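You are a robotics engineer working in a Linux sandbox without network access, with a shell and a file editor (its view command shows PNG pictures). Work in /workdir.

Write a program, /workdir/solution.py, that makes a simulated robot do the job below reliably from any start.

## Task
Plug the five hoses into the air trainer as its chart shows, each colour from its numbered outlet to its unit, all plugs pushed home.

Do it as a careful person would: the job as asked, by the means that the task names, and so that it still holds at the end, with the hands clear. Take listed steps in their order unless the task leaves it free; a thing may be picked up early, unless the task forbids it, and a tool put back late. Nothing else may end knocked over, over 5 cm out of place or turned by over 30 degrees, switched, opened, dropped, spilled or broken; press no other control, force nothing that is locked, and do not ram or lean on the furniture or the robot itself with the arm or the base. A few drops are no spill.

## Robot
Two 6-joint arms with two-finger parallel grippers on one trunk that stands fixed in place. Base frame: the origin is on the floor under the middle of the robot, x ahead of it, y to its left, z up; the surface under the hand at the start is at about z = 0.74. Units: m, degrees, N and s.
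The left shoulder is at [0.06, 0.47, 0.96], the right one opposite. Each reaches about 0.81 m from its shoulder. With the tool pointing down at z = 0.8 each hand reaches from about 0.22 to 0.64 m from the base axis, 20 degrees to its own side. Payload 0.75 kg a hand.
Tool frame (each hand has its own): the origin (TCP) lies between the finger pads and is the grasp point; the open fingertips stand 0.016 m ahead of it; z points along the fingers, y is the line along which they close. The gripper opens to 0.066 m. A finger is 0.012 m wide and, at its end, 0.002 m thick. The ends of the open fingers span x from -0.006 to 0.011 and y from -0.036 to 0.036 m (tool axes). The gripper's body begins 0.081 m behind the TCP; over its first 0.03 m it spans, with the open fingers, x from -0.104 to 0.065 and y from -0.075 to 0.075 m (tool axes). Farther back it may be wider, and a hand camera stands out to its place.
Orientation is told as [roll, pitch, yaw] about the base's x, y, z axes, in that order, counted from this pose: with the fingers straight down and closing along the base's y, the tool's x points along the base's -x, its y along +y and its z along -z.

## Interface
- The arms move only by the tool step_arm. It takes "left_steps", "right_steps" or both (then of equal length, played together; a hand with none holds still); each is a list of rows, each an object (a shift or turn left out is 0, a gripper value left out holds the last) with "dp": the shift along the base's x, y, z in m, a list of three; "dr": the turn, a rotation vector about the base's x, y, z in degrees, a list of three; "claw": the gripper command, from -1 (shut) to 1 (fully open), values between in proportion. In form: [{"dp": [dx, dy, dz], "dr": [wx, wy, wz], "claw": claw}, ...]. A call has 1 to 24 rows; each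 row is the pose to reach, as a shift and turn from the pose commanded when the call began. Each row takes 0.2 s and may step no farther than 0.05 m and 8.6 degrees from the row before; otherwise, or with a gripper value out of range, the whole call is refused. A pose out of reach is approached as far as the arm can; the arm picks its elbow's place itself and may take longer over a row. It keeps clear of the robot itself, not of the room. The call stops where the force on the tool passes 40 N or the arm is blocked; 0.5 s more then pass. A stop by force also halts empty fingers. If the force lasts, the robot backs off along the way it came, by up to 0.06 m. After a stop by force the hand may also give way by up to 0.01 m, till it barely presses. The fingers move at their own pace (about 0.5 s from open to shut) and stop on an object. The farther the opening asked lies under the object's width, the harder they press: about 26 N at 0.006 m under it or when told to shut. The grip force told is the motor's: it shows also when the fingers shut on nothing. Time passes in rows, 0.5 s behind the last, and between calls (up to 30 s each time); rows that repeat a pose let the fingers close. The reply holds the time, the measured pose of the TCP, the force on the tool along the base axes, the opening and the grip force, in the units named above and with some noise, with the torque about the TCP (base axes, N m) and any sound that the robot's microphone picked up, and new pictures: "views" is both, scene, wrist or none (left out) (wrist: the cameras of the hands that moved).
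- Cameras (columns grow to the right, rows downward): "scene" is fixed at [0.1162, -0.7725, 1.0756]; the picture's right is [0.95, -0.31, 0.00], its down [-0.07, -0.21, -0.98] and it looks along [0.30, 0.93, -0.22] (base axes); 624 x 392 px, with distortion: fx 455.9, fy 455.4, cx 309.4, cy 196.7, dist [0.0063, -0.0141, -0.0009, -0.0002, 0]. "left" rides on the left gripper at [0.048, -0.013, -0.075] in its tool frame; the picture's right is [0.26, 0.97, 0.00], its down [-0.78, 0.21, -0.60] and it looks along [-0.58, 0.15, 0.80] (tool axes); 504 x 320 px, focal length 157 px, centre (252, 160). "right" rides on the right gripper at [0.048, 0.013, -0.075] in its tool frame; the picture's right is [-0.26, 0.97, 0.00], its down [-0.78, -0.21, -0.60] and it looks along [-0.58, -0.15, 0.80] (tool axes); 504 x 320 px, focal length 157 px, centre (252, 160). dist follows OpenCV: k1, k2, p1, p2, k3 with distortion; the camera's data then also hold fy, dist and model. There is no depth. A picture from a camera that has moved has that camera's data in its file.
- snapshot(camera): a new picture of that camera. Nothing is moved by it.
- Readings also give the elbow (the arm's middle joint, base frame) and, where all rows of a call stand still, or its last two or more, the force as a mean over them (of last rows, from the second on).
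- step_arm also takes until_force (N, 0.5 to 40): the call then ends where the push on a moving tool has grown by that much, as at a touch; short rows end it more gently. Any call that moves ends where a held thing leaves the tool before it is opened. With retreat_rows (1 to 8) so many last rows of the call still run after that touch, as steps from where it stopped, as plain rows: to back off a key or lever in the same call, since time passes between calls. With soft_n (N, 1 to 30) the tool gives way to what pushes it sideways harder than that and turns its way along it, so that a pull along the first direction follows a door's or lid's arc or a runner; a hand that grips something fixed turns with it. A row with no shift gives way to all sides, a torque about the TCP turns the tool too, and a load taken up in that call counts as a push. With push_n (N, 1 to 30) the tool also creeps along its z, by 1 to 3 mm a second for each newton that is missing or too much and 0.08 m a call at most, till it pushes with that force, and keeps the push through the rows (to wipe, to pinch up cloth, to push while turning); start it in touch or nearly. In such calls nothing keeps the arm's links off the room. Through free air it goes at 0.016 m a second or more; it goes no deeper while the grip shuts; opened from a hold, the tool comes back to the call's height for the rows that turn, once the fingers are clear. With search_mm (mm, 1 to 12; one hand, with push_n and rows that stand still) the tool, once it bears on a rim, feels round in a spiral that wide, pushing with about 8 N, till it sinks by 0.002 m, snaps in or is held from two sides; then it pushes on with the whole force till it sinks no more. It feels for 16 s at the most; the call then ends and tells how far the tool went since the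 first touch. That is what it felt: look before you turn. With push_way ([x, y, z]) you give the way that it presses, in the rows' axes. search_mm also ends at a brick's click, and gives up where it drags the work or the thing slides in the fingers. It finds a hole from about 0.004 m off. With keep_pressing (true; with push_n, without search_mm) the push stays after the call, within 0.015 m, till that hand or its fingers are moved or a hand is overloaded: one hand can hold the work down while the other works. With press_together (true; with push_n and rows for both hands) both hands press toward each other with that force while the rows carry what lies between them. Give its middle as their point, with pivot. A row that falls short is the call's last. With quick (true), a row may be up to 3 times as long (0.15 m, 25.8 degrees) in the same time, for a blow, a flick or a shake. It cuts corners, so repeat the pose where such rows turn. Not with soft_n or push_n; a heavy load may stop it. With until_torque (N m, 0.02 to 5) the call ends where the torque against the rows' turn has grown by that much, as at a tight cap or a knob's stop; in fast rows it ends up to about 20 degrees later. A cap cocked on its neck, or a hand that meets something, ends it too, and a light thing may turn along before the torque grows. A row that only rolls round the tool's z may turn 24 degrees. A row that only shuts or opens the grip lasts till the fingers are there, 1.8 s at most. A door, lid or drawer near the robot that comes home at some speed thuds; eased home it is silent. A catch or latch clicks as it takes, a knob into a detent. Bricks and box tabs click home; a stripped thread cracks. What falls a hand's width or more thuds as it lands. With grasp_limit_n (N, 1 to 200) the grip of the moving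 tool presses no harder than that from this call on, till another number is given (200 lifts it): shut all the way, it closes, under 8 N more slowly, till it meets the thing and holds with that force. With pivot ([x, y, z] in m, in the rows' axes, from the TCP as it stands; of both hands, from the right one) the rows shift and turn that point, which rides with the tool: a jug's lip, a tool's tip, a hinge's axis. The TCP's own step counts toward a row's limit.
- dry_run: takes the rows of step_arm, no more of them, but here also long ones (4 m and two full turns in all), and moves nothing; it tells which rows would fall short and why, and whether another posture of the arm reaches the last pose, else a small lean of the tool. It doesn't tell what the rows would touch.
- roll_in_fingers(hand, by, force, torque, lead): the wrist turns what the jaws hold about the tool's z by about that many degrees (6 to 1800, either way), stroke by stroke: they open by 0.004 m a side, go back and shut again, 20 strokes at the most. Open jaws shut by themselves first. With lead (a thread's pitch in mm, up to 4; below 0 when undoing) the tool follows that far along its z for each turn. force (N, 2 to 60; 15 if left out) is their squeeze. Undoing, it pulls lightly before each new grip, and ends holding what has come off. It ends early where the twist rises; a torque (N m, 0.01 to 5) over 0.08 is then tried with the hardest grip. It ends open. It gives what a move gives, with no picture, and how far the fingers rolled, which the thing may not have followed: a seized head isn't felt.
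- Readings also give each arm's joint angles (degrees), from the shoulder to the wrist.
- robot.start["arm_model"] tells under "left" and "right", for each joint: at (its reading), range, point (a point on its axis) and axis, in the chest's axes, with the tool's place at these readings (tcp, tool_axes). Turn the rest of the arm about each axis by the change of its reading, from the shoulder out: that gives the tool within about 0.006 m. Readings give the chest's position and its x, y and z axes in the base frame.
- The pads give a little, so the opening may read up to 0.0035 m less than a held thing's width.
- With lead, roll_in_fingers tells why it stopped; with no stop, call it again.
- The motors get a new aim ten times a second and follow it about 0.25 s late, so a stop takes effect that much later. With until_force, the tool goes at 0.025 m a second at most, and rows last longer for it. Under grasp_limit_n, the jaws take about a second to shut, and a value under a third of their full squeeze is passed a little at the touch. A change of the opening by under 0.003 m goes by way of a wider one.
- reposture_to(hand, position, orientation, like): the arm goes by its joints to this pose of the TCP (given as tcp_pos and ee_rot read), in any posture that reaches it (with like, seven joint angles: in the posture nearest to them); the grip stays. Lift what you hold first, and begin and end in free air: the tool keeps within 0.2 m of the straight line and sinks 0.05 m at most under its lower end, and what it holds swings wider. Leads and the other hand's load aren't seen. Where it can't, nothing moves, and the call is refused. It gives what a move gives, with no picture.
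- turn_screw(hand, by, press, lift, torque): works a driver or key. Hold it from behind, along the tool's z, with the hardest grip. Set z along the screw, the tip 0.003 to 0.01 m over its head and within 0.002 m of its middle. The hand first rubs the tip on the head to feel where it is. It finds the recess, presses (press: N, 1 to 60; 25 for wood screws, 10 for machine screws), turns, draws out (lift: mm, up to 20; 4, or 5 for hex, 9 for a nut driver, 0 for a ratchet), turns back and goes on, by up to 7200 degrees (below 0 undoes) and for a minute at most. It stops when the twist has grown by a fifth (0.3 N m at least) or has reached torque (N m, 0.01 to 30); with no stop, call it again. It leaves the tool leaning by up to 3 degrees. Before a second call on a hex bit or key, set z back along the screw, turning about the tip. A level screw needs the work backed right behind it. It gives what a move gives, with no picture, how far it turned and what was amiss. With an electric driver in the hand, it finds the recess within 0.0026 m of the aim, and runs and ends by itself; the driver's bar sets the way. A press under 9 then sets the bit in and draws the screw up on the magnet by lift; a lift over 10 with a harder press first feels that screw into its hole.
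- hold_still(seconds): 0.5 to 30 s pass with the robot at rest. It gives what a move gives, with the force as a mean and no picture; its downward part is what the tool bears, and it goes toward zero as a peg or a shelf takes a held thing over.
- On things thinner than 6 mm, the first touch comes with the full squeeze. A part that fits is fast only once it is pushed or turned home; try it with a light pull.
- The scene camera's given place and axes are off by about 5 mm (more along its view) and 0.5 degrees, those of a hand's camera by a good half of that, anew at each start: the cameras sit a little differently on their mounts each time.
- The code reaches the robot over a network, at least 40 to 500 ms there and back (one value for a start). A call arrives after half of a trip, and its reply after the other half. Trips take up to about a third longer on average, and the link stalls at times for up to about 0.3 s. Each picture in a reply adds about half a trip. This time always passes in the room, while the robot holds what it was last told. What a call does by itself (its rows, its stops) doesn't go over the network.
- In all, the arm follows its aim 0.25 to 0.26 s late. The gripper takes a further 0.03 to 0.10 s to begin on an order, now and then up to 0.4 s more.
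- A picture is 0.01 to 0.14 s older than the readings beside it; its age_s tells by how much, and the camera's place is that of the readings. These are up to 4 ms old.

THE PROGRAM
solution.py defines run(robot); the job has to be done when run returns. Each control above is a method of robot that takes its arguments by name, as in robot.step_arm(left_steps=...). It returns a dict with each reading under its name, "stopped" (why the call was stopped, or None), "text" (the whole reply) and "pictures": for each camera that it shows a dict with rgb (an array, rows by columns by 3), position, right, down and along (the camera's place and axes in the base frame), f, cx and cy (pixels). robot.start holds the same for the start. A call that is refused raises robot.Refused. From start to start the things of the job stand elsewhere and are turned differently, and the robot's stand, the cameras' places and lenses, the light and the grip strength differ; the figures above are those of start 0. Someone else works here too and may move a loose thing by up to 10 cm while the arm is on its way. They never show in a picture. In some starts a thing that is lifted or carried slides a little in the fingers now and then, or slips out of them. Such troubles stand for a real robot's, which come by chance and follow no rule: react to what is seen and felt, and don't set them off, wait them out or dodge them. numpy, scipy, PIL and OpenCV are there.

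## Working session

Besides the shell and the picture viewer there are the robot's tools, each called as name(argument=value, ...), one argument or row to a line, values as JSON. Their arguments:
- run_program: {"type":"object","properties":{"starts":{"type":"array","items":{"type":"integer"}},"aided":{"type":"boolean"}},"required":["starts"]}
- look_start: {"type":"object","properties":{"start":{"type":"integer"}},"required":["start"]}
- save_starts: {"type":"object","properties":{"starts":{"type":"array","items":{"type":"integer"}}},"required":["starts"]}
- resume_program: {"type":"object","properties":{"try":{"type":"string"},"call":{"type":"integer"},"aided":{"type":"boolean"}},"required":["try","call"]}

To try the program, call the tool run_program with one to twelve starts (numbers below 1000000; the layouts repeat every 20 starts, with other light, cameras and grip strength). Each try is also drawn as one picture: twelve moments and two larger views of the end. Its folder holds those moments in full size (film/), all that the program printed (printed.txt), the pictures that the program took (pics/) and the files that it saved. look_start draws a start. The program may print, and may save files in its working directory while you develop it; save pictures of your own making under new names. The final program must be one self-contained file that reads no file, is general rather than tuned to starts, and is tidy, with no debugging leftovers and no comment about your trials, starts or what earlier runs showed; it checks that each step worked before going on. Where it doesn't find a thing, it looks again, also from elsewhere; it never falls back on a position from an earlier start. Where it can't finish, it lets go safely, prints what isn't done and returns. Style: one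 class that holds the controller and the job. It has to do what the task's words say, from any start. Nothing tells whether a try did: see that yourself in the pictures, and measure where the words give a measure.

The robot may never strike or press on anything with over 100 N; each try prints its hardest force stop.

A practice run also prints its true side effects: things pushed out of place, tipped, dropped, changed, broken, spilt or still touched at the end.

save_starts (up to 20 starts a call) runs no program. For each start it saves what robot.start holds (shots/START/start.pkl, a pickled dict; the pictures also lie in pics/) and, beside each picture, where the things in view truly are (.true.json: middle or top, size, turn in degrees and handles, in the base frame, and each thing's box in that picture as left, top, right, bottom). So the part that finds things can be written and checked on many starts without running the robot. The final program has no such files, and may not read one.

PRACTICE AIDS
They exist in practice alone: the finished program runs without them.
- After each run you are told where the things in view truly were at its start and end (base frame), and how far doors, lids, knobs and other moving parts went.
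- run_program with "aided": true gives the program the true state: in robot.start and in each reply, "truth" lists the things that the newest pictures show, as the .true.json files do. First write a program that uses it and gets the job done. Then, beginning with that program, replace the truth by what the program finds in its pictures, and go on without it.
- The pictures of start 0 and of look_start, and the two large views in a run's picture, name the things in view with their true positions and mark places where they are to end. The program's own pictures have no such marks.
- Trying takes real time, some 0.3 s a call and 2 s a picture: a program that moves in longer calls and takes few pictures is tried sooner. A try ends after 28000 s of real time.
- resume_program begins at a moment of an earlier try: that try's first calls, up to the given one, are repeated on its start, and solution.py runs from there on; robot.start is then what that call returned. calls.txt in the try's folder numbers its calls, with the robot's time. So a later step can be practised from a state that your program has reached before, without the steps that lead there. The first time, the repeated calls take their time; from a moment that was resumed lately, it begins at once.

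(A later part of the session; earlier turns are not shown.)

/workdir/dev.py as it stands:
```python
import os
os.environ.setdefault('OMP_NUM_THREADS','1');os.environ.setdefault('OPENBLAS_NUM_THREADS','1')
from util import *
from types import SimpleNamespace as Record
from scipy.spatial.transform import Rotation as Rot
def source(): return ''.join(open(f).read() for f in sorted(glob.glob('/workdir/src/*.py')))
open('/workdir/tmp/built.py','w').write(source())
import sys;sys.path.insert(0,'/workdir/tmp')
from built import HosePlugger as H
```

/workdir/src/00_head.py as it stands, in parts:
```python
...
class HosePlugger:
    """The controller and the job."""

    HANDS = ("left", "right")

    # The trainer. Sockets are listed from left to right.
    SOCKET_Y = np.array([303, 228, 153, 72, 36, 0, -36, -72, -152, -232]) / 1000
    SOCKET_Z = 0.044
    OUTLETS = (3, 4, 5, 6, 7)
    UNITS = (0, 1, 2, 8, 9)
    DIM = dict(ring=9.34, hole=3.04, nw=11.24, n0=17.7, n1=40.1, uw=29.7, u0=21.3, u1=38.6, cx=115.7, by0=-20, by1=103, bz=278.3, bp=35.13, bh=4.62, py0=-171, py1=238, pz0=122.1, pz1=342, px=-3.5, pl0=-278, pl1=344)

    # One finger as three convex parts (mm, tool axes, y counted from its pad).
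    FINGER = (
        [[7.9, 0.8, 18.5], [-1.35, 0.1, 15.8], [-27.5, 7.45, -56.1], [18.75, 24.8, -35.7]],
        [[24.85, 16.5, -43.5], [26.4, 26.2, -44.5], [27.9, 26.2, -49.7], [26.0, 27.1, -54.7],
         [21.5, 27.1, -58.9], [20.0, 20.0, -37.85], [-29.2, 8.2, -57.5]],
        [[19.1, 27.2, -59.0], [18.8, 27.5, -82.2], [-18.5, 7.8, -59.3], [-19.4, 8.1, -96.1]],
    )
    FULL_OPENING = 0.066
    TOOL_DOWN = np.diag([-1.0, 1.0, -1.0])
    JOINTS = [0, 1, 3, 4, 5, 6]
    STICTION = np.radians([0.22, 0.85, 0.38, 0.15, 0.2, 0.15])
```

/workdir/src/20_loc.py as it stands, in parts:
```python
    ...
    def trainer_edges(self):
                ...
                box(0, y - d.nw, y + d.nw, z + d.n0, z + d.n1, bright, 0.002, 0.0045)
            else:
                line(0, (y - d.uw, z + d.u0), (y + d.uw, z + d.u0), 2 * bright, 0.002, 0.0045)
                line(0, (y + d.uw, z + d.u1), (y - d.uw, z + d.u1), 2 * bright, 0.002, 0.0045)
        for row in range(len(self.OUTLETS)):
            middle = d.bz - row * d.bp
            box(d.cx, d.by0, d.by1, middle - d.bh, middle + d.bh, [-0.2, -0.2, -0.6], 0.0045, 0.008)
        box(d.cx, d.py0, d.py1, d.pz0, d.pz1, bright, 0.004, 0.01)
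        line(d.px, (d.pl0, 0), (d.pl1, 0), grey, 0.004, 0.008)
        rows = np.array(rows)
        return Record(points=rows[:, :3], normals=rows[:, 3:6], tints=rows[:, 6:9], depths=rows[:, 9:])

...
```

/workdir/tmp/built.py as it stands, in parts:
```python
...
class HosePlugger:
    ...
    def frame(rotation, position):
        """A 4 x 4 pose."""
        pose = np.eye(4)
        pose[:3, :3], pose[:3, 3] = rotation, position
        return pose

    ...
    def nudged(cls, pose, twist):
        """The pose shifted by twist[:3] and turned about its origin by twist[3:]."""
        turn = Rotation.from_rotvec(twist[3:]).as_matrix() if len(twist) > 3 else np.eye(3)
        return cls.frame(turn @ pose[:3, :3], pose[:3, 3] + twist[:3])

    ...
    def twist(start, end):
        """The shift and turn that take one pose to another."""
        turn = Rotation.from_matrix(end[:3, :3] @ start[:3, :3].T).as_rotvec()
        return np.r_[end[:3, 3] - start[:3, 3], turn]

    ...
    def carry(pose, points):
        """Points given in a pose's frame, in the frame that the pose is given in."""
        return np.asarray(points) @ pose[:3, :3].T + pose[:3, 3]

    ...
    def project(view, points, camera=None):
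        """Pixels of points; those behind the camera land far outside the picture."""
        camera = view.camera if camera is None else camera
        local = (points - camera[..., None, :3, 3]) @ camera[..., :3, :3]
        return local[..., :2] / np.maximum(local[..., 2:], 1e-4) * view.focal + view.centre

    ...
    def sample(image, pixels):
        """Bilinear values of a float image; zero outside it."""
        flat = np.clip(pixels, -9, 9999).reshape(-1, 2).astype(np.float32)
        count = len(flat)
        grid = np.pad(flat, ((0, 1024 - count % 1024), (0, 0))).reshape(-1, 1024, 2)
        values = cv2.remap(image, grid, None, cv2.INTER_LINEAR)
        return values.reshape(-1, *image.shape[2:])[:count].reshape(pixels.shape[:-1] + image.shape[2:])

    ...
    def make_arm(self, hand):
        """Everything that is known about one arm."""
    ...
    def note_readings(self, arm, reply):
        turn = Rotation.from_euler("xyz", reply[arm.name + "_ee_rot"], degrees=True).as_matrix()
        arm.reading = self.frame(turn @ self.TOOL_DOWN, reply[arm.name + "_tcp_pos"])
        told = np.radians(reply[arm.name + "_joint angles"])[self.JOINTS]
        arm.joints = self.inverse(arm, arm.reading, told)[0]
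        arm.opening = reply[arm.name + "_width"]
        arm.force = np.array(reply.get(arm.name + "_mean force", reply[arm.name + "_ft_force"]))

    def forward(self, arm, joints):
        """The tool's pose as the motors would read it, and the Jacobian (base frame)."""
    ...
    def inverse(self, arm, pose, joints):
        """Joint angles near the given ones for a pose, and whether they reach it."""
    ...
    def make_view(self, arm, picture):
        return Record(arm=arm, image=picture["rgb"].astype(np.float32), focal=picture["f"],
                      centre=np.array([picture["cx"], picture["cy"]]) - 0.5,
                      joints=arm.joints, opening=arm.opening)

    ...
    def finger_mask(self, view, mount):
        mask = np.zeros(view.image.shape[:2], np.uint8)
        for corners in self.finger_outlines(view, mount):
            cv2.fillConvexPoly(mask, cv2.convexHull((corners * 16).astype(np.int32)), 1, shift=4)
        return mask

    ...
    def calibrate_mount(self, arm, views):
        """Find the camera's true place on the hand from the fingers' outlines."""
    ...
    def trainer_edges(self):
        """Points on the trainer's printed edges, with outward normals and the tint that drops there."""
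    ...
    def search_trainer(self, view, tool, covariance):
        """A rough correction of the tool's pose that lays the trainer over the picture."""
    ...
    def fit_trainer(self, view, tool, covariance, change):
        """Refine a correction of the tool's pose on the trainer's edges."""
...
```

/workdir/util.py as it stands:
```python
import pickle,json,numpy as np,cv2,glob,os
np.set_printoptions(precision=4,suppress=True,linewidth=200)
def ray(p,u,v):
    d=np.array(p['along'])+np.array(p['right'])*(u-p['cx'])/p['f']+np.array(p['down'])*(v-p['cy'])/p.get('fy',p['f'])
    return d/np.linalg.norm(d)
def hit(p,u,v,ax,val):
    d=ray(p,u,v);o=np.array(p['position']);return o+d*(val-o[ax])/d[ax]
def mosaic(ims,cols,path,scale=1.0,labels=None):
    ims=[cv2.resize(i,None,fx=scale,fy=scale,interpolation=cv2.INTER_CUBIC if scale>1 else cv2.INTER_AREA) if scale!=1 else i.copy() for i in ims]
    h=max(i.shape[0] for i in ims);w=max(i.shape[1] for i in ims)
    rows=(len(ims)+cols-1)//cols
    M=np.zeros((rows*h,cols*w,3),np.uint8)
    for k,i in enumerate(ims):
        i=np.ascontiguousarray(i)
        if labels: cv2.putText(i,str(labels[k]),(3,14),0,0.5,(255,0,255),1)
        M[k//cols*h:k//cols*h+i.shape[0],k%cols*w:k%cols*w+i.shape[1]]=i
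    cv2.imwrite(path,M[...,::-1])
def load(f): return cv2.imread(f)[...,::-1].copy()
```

View /workdir/tmp/a.png

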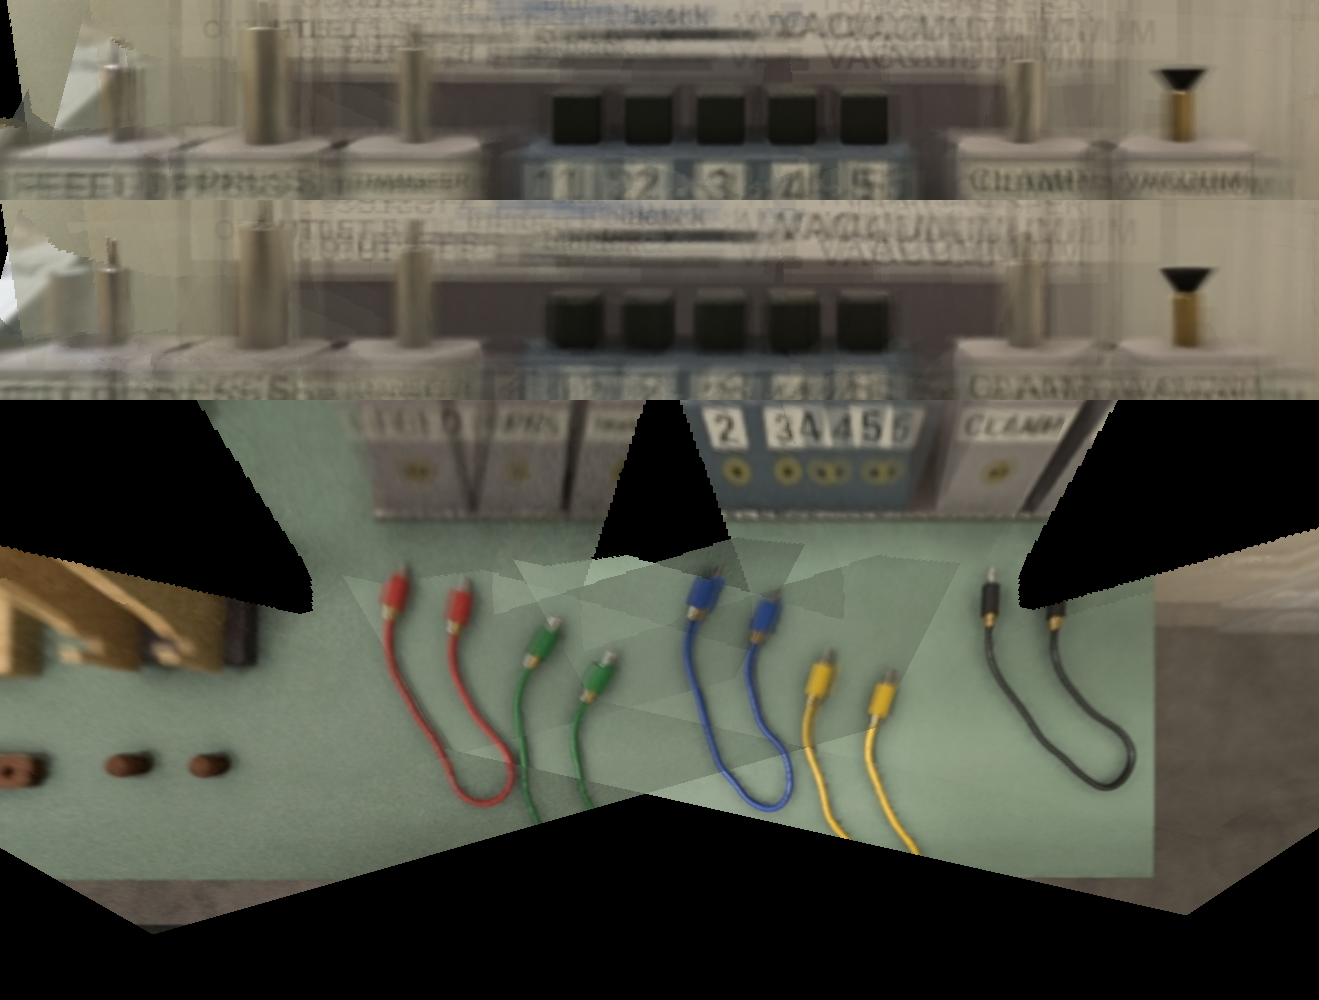

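```bash
cd /workdir; sed -i 's/    DIM = .*/    DIM = dict(ring=9.33, hole=3.03, nw=11.24, n0=17.7, n1=40.1, uw=29.5, u0=21.3, u1=38.6, cx=116.3, by0=-20, by1=102.5, bz=278.2, bp=35.18, bh=4.65, py0=-172.2, py1=238.1, pz0=121.85, pz1=342.2, px=-3.55, pl0=-276, pl1=345)/; s/\[303, 228, 153,/[302.9, 227.9, 152.95,/' src/00_head.py
cat > src/25_gp.py <<'E'
    # ---------------------------------------------- correcting the pose readings

    def posture(self, arm, joints):
        """What the error of a pose reading depends on: joint offsets, sag and the arm's stand."""
        pose, jacobian = self.forward(arm, joints)
        pose = self.base @ pose
        jacobian = np.kron(np.eye(2), self.base[:3, :3]) @ jacobian
        stand = np.eye(6)
        stand[:3, 3:] = np.cross(np.eye(3), pose[:3, 3]).T
        basis = np.hstack([jacobian * [0.008, 0.003, 0.005, 0.03, 0.025, 0.045],
                           jacobian[:, 1:3] * jacobian[2, 1:3] * 0.005,
                           stand * [0.007, 0.007, 0.005, 0.003, 0.003, 0.02],
                           np.vstack([np.zeros((3, 3)), pose[:3, :3]]) * 0.002])
        return Record(joints=joints, pose=pose, basis=basis)

    @staticmethod
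    def error_covariance(these, those):
        """How the reading errors of two lists of postures go together."""
        apart = ((np.array([p.joints for p in these])[:, None] - [p.joints for p in those]) ** 2).sum(-1)
        alike = np.exp(-apart / 2) + 0.3 * np.exp(-apart / 0.05)
        return (np.vstack([p.basis for p in these]) @ np.vstack([p.basis for p in those]).T
                + np.kron(alike, np.diag([0.0004 ** 2] * 3 + [0.0016 ** 2] * 3)))

    def learn_error(self, arm, posture, error, information):
        """Add a measured reading error to the arm's Gaussian-process model."""
        posture.error = error
        posture.noise = np.linalg.inv(information + np.eye(6)) + np.diag([1e-4 ** 2] * 3 + [7e-4 ** 2] * 3)
        arm.fixes = arm.fixes[:6] + arm.fixes[6:][-30:] + [posture]
        gram = self.error_covariance(arm.fixes, arm.fixes)
        for index, fix in enumerate(arm.fixes):
            gram[6 * index:6 * index + 6, 6 * index:6 * index + 6] += fix.noise
        arm.gram = gram
        arm.weights = np.linalg.solve(gram, np.concatenate([fix.error for fix in arm.fixes]))

    def expected_error(self, arm, posture):
        return self.error_covariance([posture], arm.fixes) @ arm.weights if arm.fixes else np.zeros(6)

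    def tool(self, arm, joints=None):
        """The tool's true pose in the trainer's frame."""
        posture = self.posture(arm, arm.joints if joints is None else joints)
        return self.nudged(posture.pose, self.expected_error(arm, posture))

    def joints_for(self, arm, pose, joints=None, rounds=3):
        """Joint angles that truly put the tool at a pose; None if it is out of reach."""
        joints = arm.joints if joints is None else joints
        for _ in range(rounds):
            aim = self.forward(arm, joints)[0] @ np.linalg.inv(self.tool(arm, joints))
            aim = aim @ pose if _ else np.linalg.inv(self.base) @ pose
            joints, reached = self.inverse(arm, aim, joints)
        inside = np.all((joints > arm.limits[:, 0] + 0.02) & (joints < arm.limits[:, 1] - 0.02))
        return joints if reached and inside else None

    def locate(self, view):
        """Give a view its true camera pose, and learn from it."""
        arm = view.arm
        view.fingers = self.finger_mask(view, arm.mount)
        view.clear = cv2.erode(1 - view.fingers, np.ones((7, 7)), borderValue=0).astype(np.float32)
        posture = self.posture(arm, view.joints)
        covariance = self.error_covariance([posture], [posture])
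        if arm.fixes:
            shared = self.error_covariance([posture], arm.fixes)
            covariance = covariance - shared @ np.linalg.solve(arm.gram, shared.T)
        covariance = covariance + covariance.T + np.diag([3e-4 ** 2] * 3 + [1.5e-3 ** 2] * 3)
        tool = self.tool(arm, view.joints)
        unsure = np.trace(covariance[:3, :3]) > 0.002 ** 2 or np.trace(covariance[3:, 3:]) > 0.012 ** 2
        fit = self.fit_trainer(view, tool, covariance,
                               self.search_trainer(view, tool, covariance) if unsure else np.zeros(6))
        view.located = fit is not None and fit.matched >= (100 if unsure else 30) and fit.share > 0.45
        view.dev = fit
        if view.located:
            change = np.linalg.solve(fit.information + 0.01 * np.linalg.inv(covariance), fit.pull)
            self.learn_error(arm, posture, self.twist(posture.pose, self.nudged(tool, change)), fit.information)
        view.tool = self.tool(arm, view.joints)
        view.camera = view.tool @ arm.mount
        return view

    def photograph(self, arm):
        reply = self.robot.snapshot(camera=arm.name)
        if arm.name + "_tcp_pos" in reply:
            self.note_readings(arm, reply)
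        return self.make_view(arm, reply["pictures"][arm.name])

    def look(self, arm):
        return self.locate(self.photograph(arm))

E
cat > src/30_move.py <<'E'
    # ------------------------------------------------------------------ moving

    def send(self, arm, commands, opening=None, **options):
        """Run one call whose rows are these commanded joint angles."""
        start = self.forward(arm, arm.joints + arm.lead)[0]
        rows = []
        for joints in commands:
            change = self.twist(start, self.forward(arm, joints)[0])
            rows.append({"dp": change[:3].tolist(), "dr": np.degrees(change[3:]).tolist()})
            if opening is not None:
                rows[-1]["claw"] = float(np.clip(2 * opening / self.FULL_OPENING - 1, -1, 1))
        reply = self.robot.step_arm(**{arm.name + "_steps": rows}, **options)
        self.note_readings(arm, reply)
        arm.lead = np.zeros(6) if reply["stopped"] else commands[-1] - arm.joints
        return reply

    def follow(self, arm, path, opening=None, **options):
        """Go through free air along joint angles, leading each joint by its stiction."""
        commands, before, lead = [], arm.joints, arm.lead
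        for joints in path:
            step = joints - before
            lead = np.where(np.abs(step) > 4e-4, np.sign(step) * self.STICTION, lead)
            commands.append(joints + lead)
            before = joints
        for first in range(0, len(commands), 24):
            reply = self.send(arm, commands[first:first + 24], opening, **options)
            if reply["stopped"]:
                break
        arm.lead = np.clip(arm.lead, -self.STICTION, self.STICTION)
        if not reply["stopped"]:
            arm.lead = np.where(np.abs(step) > 0.005, lead, arm.lead)
        return reply

    def straight(self, arm, start, goal, joints, pace=0.025):
        """Joint angles along a straight line; None where the arm can't follow it."""
        change = self.twist(start, goal)
        count = int(np.ceil(max(np.linalg.norm(change[:3]) / pace, np.linalg.norm(change[3:]) / 0.09, 1)))
        path = []
        for share in np.arange(1, count + 1) / count:
            joints = self.joints_for(arm, self.nudged(start, change * share), joints)
            if joints is None:
                return None
            path.append(joints)
        return path

    def move(self, arm, goal, opening=None, pace=0.025, **options):
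        path = self.straight(arm, self.tool(arm), goal, arm.joints, pace)
        return self.follow(arm, path, opening, **options)

    def set_opening(self, arm, opening, **options):
        return self.send(arm, [arm.joints + arm.lead] * 2, opening, **options)

    @classmethod
    def attitude(cls, tilt, heading=0.0, lean=0.0):
        """Tool axes with the fingers tilted forward, leaning sideways and headed (degrees)."""
        return Rotation.from_euler("yxz", [-tilt, lean, heading], degrees=True).as_matrix() @ cls.TOOL_DOWN

E
cat > devwrap.py <<'E'


# ---- development only
import pickle as _pickle, traceback as _tb
class _Logged:
    def __init__(s, robot):
        s._r = robot; s.start = robot.start; s.Refused = robot.Refused; s.log = [('start', {}, robot.start)]; s.last = robot.start; s.notes = []
    def __getattr__(s, name):
        def call(**k):
            o = getattr(s._r, name)(**k); s.log.append((name, k, o)); s.last = o
            return o
        return call
_run = run
def run(robot):
    np.set_printoptions(precision=2, suppress=True, linewidth=200)
    r = _Logged(robot)
    try:
        _run(r)
    except Exception:
        print(_tb.format_exc())
    finally:
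        _pickle.dump((r.log, r.notes), open('log.pkl', 'wb'))
E
cat > exp1.py <<'E'

def run(robot):
    s=HosePlugger.__new__(HosePlugger);s.robot=robot;s.random=np.random.default_rng(0);s.edges=s.trainer_edges()
    s.base=s.frame(np.eye(3),[-0.5,0.053,-0.7425])
    A={h:s.make_arm(h) for h in s.HANDS}
    for a in A.values(): a.lead=np.zeros(6)
    P=lambda p,*a: s.frame(s.attitude(*a),p)
    def plugs(c='black'): return [((s.carry(s.base,t['centre'])*1000).round(1).tolist(),t['yaw'],t['tilt']) for t in robot.last.get('truth',[]) if t['name']==c+' hose plug']
    def go(a,T,n=1,**k):
        for i in range(n):
            o=s.move(a,T,**k);print('  err',s.twist(T,s.tool(a))*[1e3,1e3,1e3,57,57,57],o['stopped'] or '')
    def look(a):
        v=s.look(a);print('look',v.located,v.dev and (v.dev.matched,round(v.dev.share,2),v.dev.change*1000),v.tool[:3,3]*1000,plugs());return v
    go(A['left'],P([-0.17,0.36,0.28],20));a=A['right']
    go(a,P([-0.1,-0.35,0.41],60,-15));v=[s.photograph(a)];print(robot.last['text']);s.set_opening(a,0.02);v.append(s.photograph(a));print(s.calibrate_mount(a,v))
    go(a,P([-0.14,0,0.23],30),opening=0.066);look(a)
    go(a,P([-0.08,-0.1,0.11],35));look(a)
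    go(a,P([-0.062,-0.167,0.05],20,-8),3,opening=0.032);look(a)
    go(a,P([-0.062,-0.167,0.024],20,-8),3);look(a)
    go(a,P([-0.062,-0.167,0.017],20,-8),1,pace=0.003);look(a)
    s.set_opening(a,0);look(a)
    T=s.tool(a);c=np.array(plugs()[0][0])/1000;c[2]=0.0075
    H=np.linalg.inv(T)@s.frame(Rotation.from_euler('z',plugs()[0][1]+90,degrees=True).as_matrix(),c);print(H[:3,3]*1000);H[1,3]=0
    go(a,P([-0.062,-0.167,0.06],20,-8));look(a)
    G=lambda x: s.frame(np.eye(3),[x-0.024,-0.072,0.044])@np.linalg.inv(H)
    go(a,G(-0.015),3);look(a)
    go(a,G(-0.004),4);look(a)
    go(a,G(-0.003),2);look(a)
    print(len(robot.log))
    for x in np.arange(0,0.03,0.002):
        go(a,G(min(x,0.018)),1);print(a.force,[l for l in robot.last['text'].split('\n') if not l.startswith(('t:','right','left'))])
    look(a)
    s.set_opening(a,0.026);look(a)
    go(a,P([-0.05,-0.072,0.12],20));look(a)
    robot.snapshot(camera='scene')
E
cat src/*.py exp1.py devwrap.py > solution.py
```

```text
(no output)
```

run_program(
  starts=[0],
  aided=true,
)

```text
start 0: the program ran to its end; ended at 50 s after 56 calls; force stops 1, the hardest at 40 N; side effects: none; picture: runs/006_start0/film.png
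truly, at the start (base frame, m): green trainer hose middle [0.365, 0.045, 0.744]; green hose plug middle [0.411, 0.148, 0.747], turned -59.0 degrees; green hose plug middle [0.438, 0.102, 0.747], turned -59.0 degrees; yellow trainer hose middle [0.297, -0.129, 0.744]; yellow hose plug middle [0.373, -0.046, 0.747], turned -78.0 degrees; yellow hose plug middle [0.385, -0.098, 0.747], turned -78.0 degrees; red trainer hose middle [0.33, 0.221, 0.744]; red hose plug middle [0.398, 0.311, 0.747], turned -72.0 degrees; red hose plug middle [0.414, 0.26, 0.747], turned -72.0 degrees; blue trainer hose middle [0.347, -0.023, 0.746]; blue hose plug middle [0.444, 0.02, 0.747], turned -77.0 degrees; blue hose plug middle [0.456, -0.034, 0.747], turned -78.0 degrees; black trainer hose middle [0.343, -0.271, 0.744]; black hose plug middle [0.444, -0.22, 0.747], turned -98.0 degrees; black hose plug middle [0.436, -0.273, 0.747], turned -98.0 degrees; caddy end piece middle [0.435, 0.413, 0.83], turned -90.0 degrees
truly, at the end (base frame, m): green trainer hose middle [0.365, 0.045, 0.744]; green hose plug middle [0.411, 0.148, 0.747], turned -59.0 degrees; green hose plug middle [0.438, 0.102, 0.747], turned -59.0 degrees; yellow trainer hose middle [0.297, -0.129, 0.744]; yellow hose plug middle [0.373, -0.046, 0.747], turned -78.0 degrees; yellow hose plug middle [0.385, -0.098, 0.747], turned -78.0 degrees; red trainer hose middle [0.33, 0.221, 0.744]; red hose plug middle [0.398, 0.311, 0.747], turned -72.0 degrees; red hose plug middle [0.414, 0.26, 0.747], turned -72.0 degrees; blue trainer hose middle [0.347, -0.023, 0.746]; blue hose plug middle [0.444, 0.02, 0.747], turned -77.0 degrees; blue hose plug middle [0.456, -0.034, 0.747], turned -78.0 degrees; black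 trainer hose middle [0.37, -0.192, 0.744]; black hose plug middle [0.476, -0.133, 0.748], turned -98.0 degrees; black hose plug middle [0.456, -0.26, 0.748], turned -134.0 degrees; caddy end piece middle [0.435, 0.413, 0.83], turned -90.0 degrees
, 1.0, 0.0001], [-0.0004, -0.0001, 1.0]]']
  err [-9.29  5.   -5.64 -0.28  0.9   0.54] 
[-23.6  -7.7   1.7] ['chest position: [-0.0003, 0.0, 0.96]', 'chest axes: [[1.0, 0.0, 0.0005], [0.0, 1.0, 0.0002], [-0.0005, -0.0002, 1.0]]']
  err [-6.12  6.74 -1.1   0.15  0.37  0.3 ] 
[-25.7  -9.8   1.3] ['chest position: [-0.0004, -0.0001, 0.96]', 'chest axes: [[1.0, 0.0, 0.0006], [0.0, 1.0, 0.0002], [-0.0006, -0.0002, 1.0]]']
  err [-5.74  6.35 -4.5  -0.32  0.44  1.33] 
[-25.8  -9.1   2.5] ['chest position: [-0.0003, 0.0, 0.96]', 'chest axes: [[1.0, 0.0, 0.0005], [0.0, 1.0, 0.0001], [-0.0005, -0.0001, 1.0]]']
  err [ 0.92  7.33  1.84  0.28 -0.31  0.67] 
[-21.3  -3.4  -1.9] ['chest position: [-0.0003, 0.0001, 0.96]', 'chest axes: [[1.0, 0.0, 0.0004], [0.0, 1.0, 0.0], [-0.0004, 0.0, 1.0]]']
  err [-0.38  7.34  1.84  0.46 -0.53  0.34] 
[-16.6   2.5  -1. ] ['chest position: [-0.0003, 0.0001, 0.96]', 'chest axes: [[1.0, 0.0, 0.0005], [0.0, 1.0, 0.0], [-0.0005, 0.0, 1.0]]']
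  err [-0.39  6.84  1.74  0.18 -0.48  1.14] 
[-14.6   5.1  -2.8] ['chest position: [-0.0002, 0.0001, 0.96]', 'chest axes: [[1.0, 0.0, 0.0004], [0.0, 1.0, -0.0001], [-0.0004, 0.0001, 1.0]]']
  err [-0.19  6.24  1.64  0.28 -0.4   0.67] 
[-11.2   9.1  -2.3] ['chest position: [-0.0002, 0.0002, 0.96]', 'chest axes: [[1.0, 0.0, 0.0004], [0.0, 1.0, -0.0001], [-0.0004, 0.0001, 1.0]]']
  err [-0.21 -0.57  0.5   0.03  0.01  0.07] 
[-11.4   8.8  -0.9] ['chest position: [-0.0002, 0.0002, 0.96]', 'chest axes: [[1.0, 0.0, 0.0004], [0.0, 1.0, -0.0001], [-0.0004, 0.0001, 1.0]]']
  err [-0.1  -1.98  0.14 -0.14  0.21 -0.4 ] 
[-19.8   2.4   2.3] ['chest position: [-0.0002, 0.0002, 0.96]', 'chest axes: [[1.0, 0.0, 0.0004], [0.0, 1.0, -0.0001], [-0.0004, 0.0001, 1.0]]']
  err [ 0.1  -2.08 -0.35 -0.14  0.2  -0.6 ] 
[-19.8   1.    2.3] ['chest position: [-0.0003, 0.0001, 0.96]', 'chest axes: [[1.0, 0.0, 0.0005], [0.0, 1.0, 0.0], [-0.0005, 0.0, 1.0]]']
look True (163, np.float64(0.74), array([-0.05,  0.63,  0.59,  0.41,  1.65,  0.73])) [-12.43 -73.56  52.39] [([-24.0, -74.0, 40.5], -88.0, 84), ([-45.0, -210.0, 5.5], -136.0, 88)]
look True (162, np.float64(0.72), array([ 0.36, -0.65, -0.48, -1.03, -0.48, -0.36])) [ -7.91 -76.22  53.48] [([-24.0, -80.0, 5.5], -98.0, 90), ([-44.0, -207.0, 5.5], -134.0, 90)]
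  err [ 0.43  0.46 -1.62 -0.16  0.2  -0.47] 
look True (311, np.float64(0.85), array([ 0.26,  0.08,  0.1 , -0.22, -0.36, -0.36])) [-49.37 -71.5  118.46] [([-24.0, -80.0, 5.5], -98.0, 90), ([-44.0, -207.0, 5.5], -134.0, 90)]
```

```bash
cd /workdir; d=$(ls -d runs/* | tail -1); head -75 $d/printed.txt | cut -c1-220
```

```text
  err [-1.2   0.3   4.3  -0.47  0.1  -0.17] 
  err [-1.1  -0.1   3.    0.34 -0.09  0.6 ] 
taken
True
  err [-2.5  -1.   -9.6  -1.29  0.19  0.05] 
look True (825, np.float64(1.0), array([  4.07,  -1.48,  -2.3 , -58.68, -16.52,  52.82])) [-138.43   -2.49  218.11] [([-56.0, -167.0, 4.5], -98.0, 90), ([-64.0, -220.0, 4.5], -98.0, 90)]
  err [ 0.9  -2.71  2.32  0.13  0.18 -0.26] 
look True (400, np.float64(1.0), array([ 0.56, -0.42,  0.67,  1.19, -1.05, -0.2 ])) [ -78.55 -103.1   112.98] [([-56.0, -167.0, 4.5], -98.0, 90), ([-64.0, -220.0, 4.5], -98.0, 90)]
  err [-0.34 -0.14  1.07  0.27 -0.28 -0.18] 
  err [-0.33 -0.34 -1.01  0.11 -0.14 -0.15] 
  err [0.32 2.04 1.83 0.26 0.16 0.37] 
look True (58, np.float64(1.0), array([ 0.62,  0.06,  0.41,  0.92, -2.06, -1.  ])) [ -61.11 -164.95   52.27] [([-56.0, -167.0, 4.5], -98.0, 90), ([-64.0, -220.0, 4.5], -98.0, 90)]
  err [ 0.96 -0.02  1.74  0.15 -0.32 -0.15] 
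  err [-0.42  1.06 -0.55 -0.1  -0.16  0.25] 
  err [-0.94  1.15  0.24  0.05  0.11 -0.03] 
look True (55, np.float64(0.96), array([ 0.66,  0.2 , -0.05,  2.24, -1.1 , -1.12])) [ -62.55 -165.74   24.24] [([-56.0, -167.0, 4.5], -98.0, 90), ([-64.0, -220.0, 4.5], -98.0, 90)]
  err [-0.47 -1.02 -0.89 -0.37 -0.01  0.  ] 
look True (40, np.float64(0.83), array([-0.12, -0.09,  0.  , -0.04, -0.48, -0.29])) [ -62.53 -168.08   16.13] [([-56.0, -167.0, 4.5], -98.0, 90), ([-64.0, -220.0, 4.5], -98.0, 90)]
look False (13, np.float64(0.57), array([ 0.01,  0.08,  0.16,  0.64, -0.56,  0.03])) [ -62.46 -168.17   15.8 ] [([-56.0, -169.0, 4.5], -98.0, 90), ([-64.0, -220.0, 4.5], -98.0, 90)]
[-3.28  0.09 10.03]
  err [0.92 1.56 1.   0.25 0.18 0.35] 
look True (71, np.float64(0.97), array([-0.18,  0.02, -0.21, -0.25,  0.65,  0.21])) [ -61.21 -165.43   60.9 ] [([-55.0, -166.0, 49.5], -98.0, 90), ([-62.0, -220.0, 5.5], -101.0, 90)]
  err [-0.34 -2.41 -4.33 -0.08  0.15 -0.14] 
  err [ 0.66 -0.02 -0.35 -0.09  0.15  0.04] 
  err [-0.13  0.5   0.45  0.17 -0.18 -0.25] 
look True (126, np.float64(0.98), array([-0.31,  0.15,  0.05, -0.82,  0.95,  0.64])) [-45.92 -71.34  52.78] [([-39.0, -71.0, 41.5], -90.0, 90), ([-47.0, -212.0, 5.5], -133.0, 90)]
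  err [ 0.97 -0.94  0.44  0.12 -0.08  0.36] 
  err [-0.99  1.54  0.05 -0.14  0.12  0.35] 
  err [ 0.43  1.76  0.66  0.11 -0.41 -0.13] 
  err [-0.6  -0.46 -0.13 -0.05  0.11 -0.11] 
look True (144, np.float64(0.95), array([-0.27, -0.01,  0.02,  0.1 ,  3.19, -0.62])) [-35.3  -72.43  52.17] [([-29.0, -73.0, 40.5], -90.0, 90), ([-47.0, -211.0, 5.5], -136.0, 90)]
  err [ 0.19  0.27 -0.05 -0.06  0.01  0.36] 
  err [ 0.21 -1.35 -0.11 -0.42  0.22  0.02] 
look True (153, np.float64(0.97), array([-0.21,  0.11,  0.13,  0.5 ,  2.31,  0.26])) [-33.4  -73.27  52.26] [([-27.0, -73.0, 40.5], -90.0, 90), ([-47.0, -211.0, 5.5], -136.0, 90)]
36
  err [-0.71 -0.05 -0.39  0.12 -0.15  0.04] 
[-3.4 -2.3  0.5] ['chest position: [0.0001, 0.0001, 0.96]', 'chest axes: [[1.0, 0.0, 0.0], [0.0, 1.0, 0.0], [0.0, 0.0, 1.0]]']
  err [-2.33  0.82 -0.58 -0.22  0.37 -0.21] 
[-5.5 -3.8  1.6] ['chest position: [-0.0, 0.0001, 0.96]', 'chest axes: [[1.0, 0.0, 0.0001], [0.0, 1.0, 0.0], [-0.0001, 0.0, 1.0]]']
  err [-4.14  1.62 -1.89 -0.31  0.39  0.15] 
[-9.3 -4.9  2.9] ['chest position: [-0.0, 0.0001, 0.96]', 'chest axes: [[1.0, 0.0, 0.0002], [0.0, 1.0, 0.0], [-0.0002, 0.0, 1.0]]']
  err [-6.17  3.02 -3.14 -0.12  0.49  0.62] 
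[-13.2  -5.4   3.5] ['chest position: [-0.0001, 0.0001, 0.96]', 'chest axes: [[1.0, 0.0, 0.0002], [0.0, 1.0, 0.0001], [-0.0002, -0.0001, 1.0]]']
  err [-7.86  3.7  -4.22 -0.29  0.69  0.35] 
[-17.1  -7.7   2.1] ['chest position: [-0.0002, 0.0, 0.96]', 'chest axes: [[1.0, 0.0, 0.0004], [0.0, 1.0, 0.0001], [-0.0004, -0.0001, 1.0]]']
  err [-9.29  5.   -5.64 -0.28  0.9   0.54] 
[-23.6  -7.7   1.7] ['chest position: [-0.0003, 0.0, 0.96]', 'chest axes: [[1.0, 0.0, 0.0005], [0.0, 1.0, 0.0002], [-0.0005, -0.0002, 1.0]]']
  err [-6.12  6.74 -1.1   0.15  0.37  0.3 ] 
[-25.7  -9.8   1.3] ['chest position: [-0.0004, -0.0001, 0.96]', 'chest axes: [[1.0, 0.0, 0.0006], [0.0, 1.0, 0.0002], [-0.0006, -0.0002, 1.0]]']
  err [-5.74  6.35 -4.5  -0.32  0.44  1.33] 
[-25.8  -9.1   2.5] ['chest position: [-0.0003, 0.0, 0.96]', 'chest axes: [[1.0, 0.0, 0.0005], [0.0, 1.0, 0.0001], [-0.0005, -0.0001, 1.0]]']
  err [ 0.92  7.33  1.84  0.28 -0.31  0.67] 
[-21.3  -3.4  -1.9] ['chest position: [-0.0003, 0.0001, 0.96]', 'chest axes: [[1.0, 0.0, 0.0004], [0.0, 1.0, 0.0], [-0.0004, 0.0, 1.0]]']
  err [-0.38  7.34  1.84  0.46 -0.53  0.34] 
[-16.6   2.5  -1. ] ['chest position: [-0.0003, 0.0001, 0.96]', 'chest axes: [[1.0, 0.0, 0.0005], [0.0, 1.0, 0.0], [-0.0005, 0.0, 1.0]]']
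  err [-0.39  6.84  1.74  0.18 -0.48  1.14] 
[-14.6   5.1  -2.8] ['chest position: [-0.0002, 0.0001, 0.96]', 'chest axes: [[1.0, 0.0, 0.0004], [0.0, 1.0, -0.0001], [-0.0004, 0.0001, 1.0]]']
  err [-0.19  6.24  1.64  0.28 -0.4   0.67] 
[-11.2   9.1  -2.3] ['chest position: [-0.0002, 0.0002, 0.96]', 'chest axes: [[1.0, 0.0, 0.0004], [0.0, 1.0, -0.0001], [-0.0004, 0.0001, 1.0]]']
  err [-0.21 -0.57  0.5   0.03  0.01  0.07] 
[-11.4   8.8  -0.9] ['chest position: [-0.0002, 0.0002, 0.96]', 'chest axes: [[1.0, 0.0, 0.0004], [0.0, 1.0, -0.0001], [-0.0004, 0.0001, 1.0]]']
  err [-0.1  -1.98  0.14 -0.14  0.21 -0.4 ] 
[-19.8   2.4   2.3] ['chest position: [-0.0002, 0.0002, 0.96]', 'chest axes: [[1.0, 0.0, 0.0004], [0.0, 1.0, -0.0001], [-0.0004, 0.0001, 1.0]]']
  err [ 0.1  -2.08 -0.35 -0.14  0.2  -0.6 ] 
[-19.8   1.    2.3] ['chest position: [-0.0003, 0.0001, 0.96]', 'chest axes: [[1.0, 0.0, 0.0005], [0.0, 1.0, 0.0], [-0.0005, 0.0, 1.0]]']
look True (163, np.float64(0.74), array([-0.05,  0.63,  0.59,  0.41,  1.65,  0.73])) [-12.43 -73.56  52.39] [([-24.0, -74.0, 40.5], -88.0, 84), ([-45.0, -210.0, 5.5], -136.0, 88)]
look True (162, np.float64(0.72), array([ 0.36, -0.65, -0.48, -1.03, -0.48, -0.36])) [ -7.91 -76.22  53.48] [([-24.0, -80.0, 5.5], -98.0, 90), ([-44.0, -207.0, 5.5], -134.0, 90)]
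  err [ 0.43  0.46 -1.62 -0.16  0.2  -0.47] 
look True (311, np.float64(0.85), array([ 0.26,  0.08,  0.1 , -0.22, -0.36, -0.36])) [-49.37 -71.5  118.46] [([-24.0, -80.0, 5.5], -98.0, 90), ([-44.0, -207.0, 5.5], -134.0, 90)]
```

```bash
cd /workdir; python3 -c "
from util import *
L,_=pickle.load(open('runs/006_start0/log.pkl','rb'))
ims=[];lab=[]
for i,(t,k,o) in enumerate(L):
    if t=='snapshot' and 'right' in o['pictures'] and i>17:
        ims.append((255*(o['pictures']['right']['rgb'][95:185,215:305]/255.)**.6).astype('u1'));lab.append(i)
print([k for k in L[-1][2]])
mosaic(ims[:8],4,'tmp/a.png',4,lab)
"
```

```text
['stopped', 'text', 'taken', 'truth', 'pictures']
```

View /workdir/tmp/a.png

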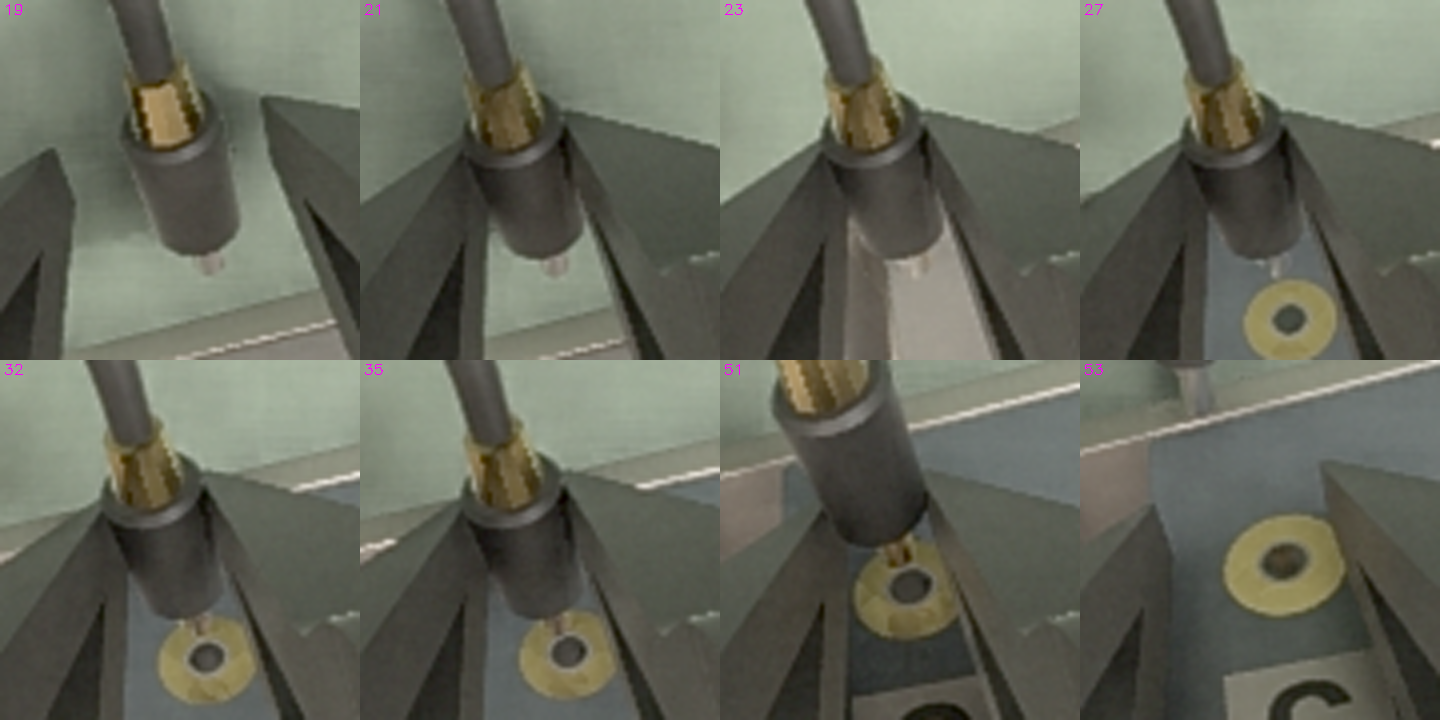

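```bash
cd /workdir; sed -i 's/pl1=345)/pl1=345, plz=0)/' src/00_head.py; sed -i 's/(d.pl0, 0), (d.pl1, 0)/(d.pl0, d.plz), (d.pl1, d.plz)/' src/20_loc.py; python3 ba.py | tail -1 | grep -o "'px.*}"; cat > col.py <<'E'
from dev import *
V=pickle.load(open('tmp/views2.pkl','rb'));s=H.__new__(H)
off={1:(0,.1),3:(.05,-.05),4:(0,.05),7:(0,-.05),8:(0,.1),10:(0,.15),11:(0,0),13:(0,.05),16:(.05,.05),19:(.05,.05)}
C={};crops=[];T=[]
rng=np.random.default_rng(1)
for v in V:
    o=off[int(v.run.split('start')[1])];W=np.array([-0.5-o[0],0.053-o[1],-0.744]);im=v.image.astype('f4');cl=v.clear.astype('f4')
    g=np.mgrid[-.28:-.02:.01,-.28:.42:.01,0:1].reshape(3,-1).T;uv=s.project(v,g);tab=np.median(s.sample(im,uv)[s.sample(cl,uv)>.99],0);T.append(tab)
    for t in v.truth:
        if 'plug' not in t['name']: continue
        c=np.array(t['centre'])+W;a=np.radians(t['yaw']+90);ax=np.array([np.cos(a),np.sin(a),0])
        uv=s.project(v,np.array([c-ax*.002+[0,0,.005],c-ax*.0195+[0,0,.002],c+ax*.02+[0,0,.002]]))
        if s.sample(cl,uv).min()<1: continue
        d=np.linalg.norm(c-v.camera[:3,3])
        if d<.25:
            col=s.sample(im,uv)/tab;C.setdefault(t['name'].split()[0],[]).append(col[0]);C.setdefault('brass',[]).append(col[1]);C.setdefault('pin',[]).append(col[2])
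            if d<.2: crops.append(cv2.getRectSubPix(v.image,(70,70),tuple(uv[0])))
    C.setdefault('finger',[]).append(im[200,150 if v.arm.name=='right' else 354]/tab)
print(np.percentile(T,[0,50,100],axis=0),np.percentile(np.array(T)/np.array(T)[:,1:2],[0,50,100],axis=0))
for k,c in C.items():
    c=np.array(c);n=c/c.sum(1,keepdims=True);print(k,len(c),'lum',np.percentile(c.mean(1),[2,50,98]).round(2),'chroma',np.median(n,0).round(3),np.percentile(n,3,axis=0).round(3),np.percentile(n,97,axis=0).round(3))
mosaic([crops[i] for i in rng.permutation(len(crops))[:40]],10,'tmp/a.png',2)
E
python3 col.py
```

```text
'px': 0.75, 'pl0': -276.18, 'pl1': 345.19, 'plz': -3.88}
[[ 86.1641  95.1069  75.9336]
 [114.1201 128.     106.6064]
 [152.75   173.5625 164.6309]] [[0.8117 1.     0.7538]
 [0.8961 1.     0.8369]
 [0.9431 1.     0.9485]]
finger 219 lum [0.11 0.18 1.15] chroma [0.369 0.314 0.316] [0.339 0.289 0.213] [0.454 0.354 0.347]
black 89 lum [0.27 0.36 0.51] chroma [0.361 0.306 0.333] [0.348 0.298 0.317] [0.376 0.313 0.347]
brass 382 lum [0.56 1.05 2.19] chroma [0.443 0.324 0.233] [0.351 0.303 0.178] [0.492 0.335 0.342]
pin 382 lum [0.57 1.03 1.87] chroma [0.366 0.31  0.323] [0.34  0.301 0.254] [0.412 0.33  0.352]
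yellow 88 lum [0.84 1.13 1.3 ] chroma [0.506 0.368 0.126] [0.483 0.357 0.104] [0.524 0.375 0.158]
green 93 lum [0.47 0.62 0.98] chroma [0.24  0.462 0.298] [0.223 0.396 0.285] [0.285 0.486 0.321]
blue 73 lum [0.5  0.77 1.  ] chroma [0.193 0.262 0.545] [0.174 0.255 0.47 ] [0.252 0.277 0.567]
red 39 lum [0.57 0.79 0.97] chroma [0.607 0.194 0.201] [0.525 0.183 0.18 ] [0.631 0.229 0.247]
```

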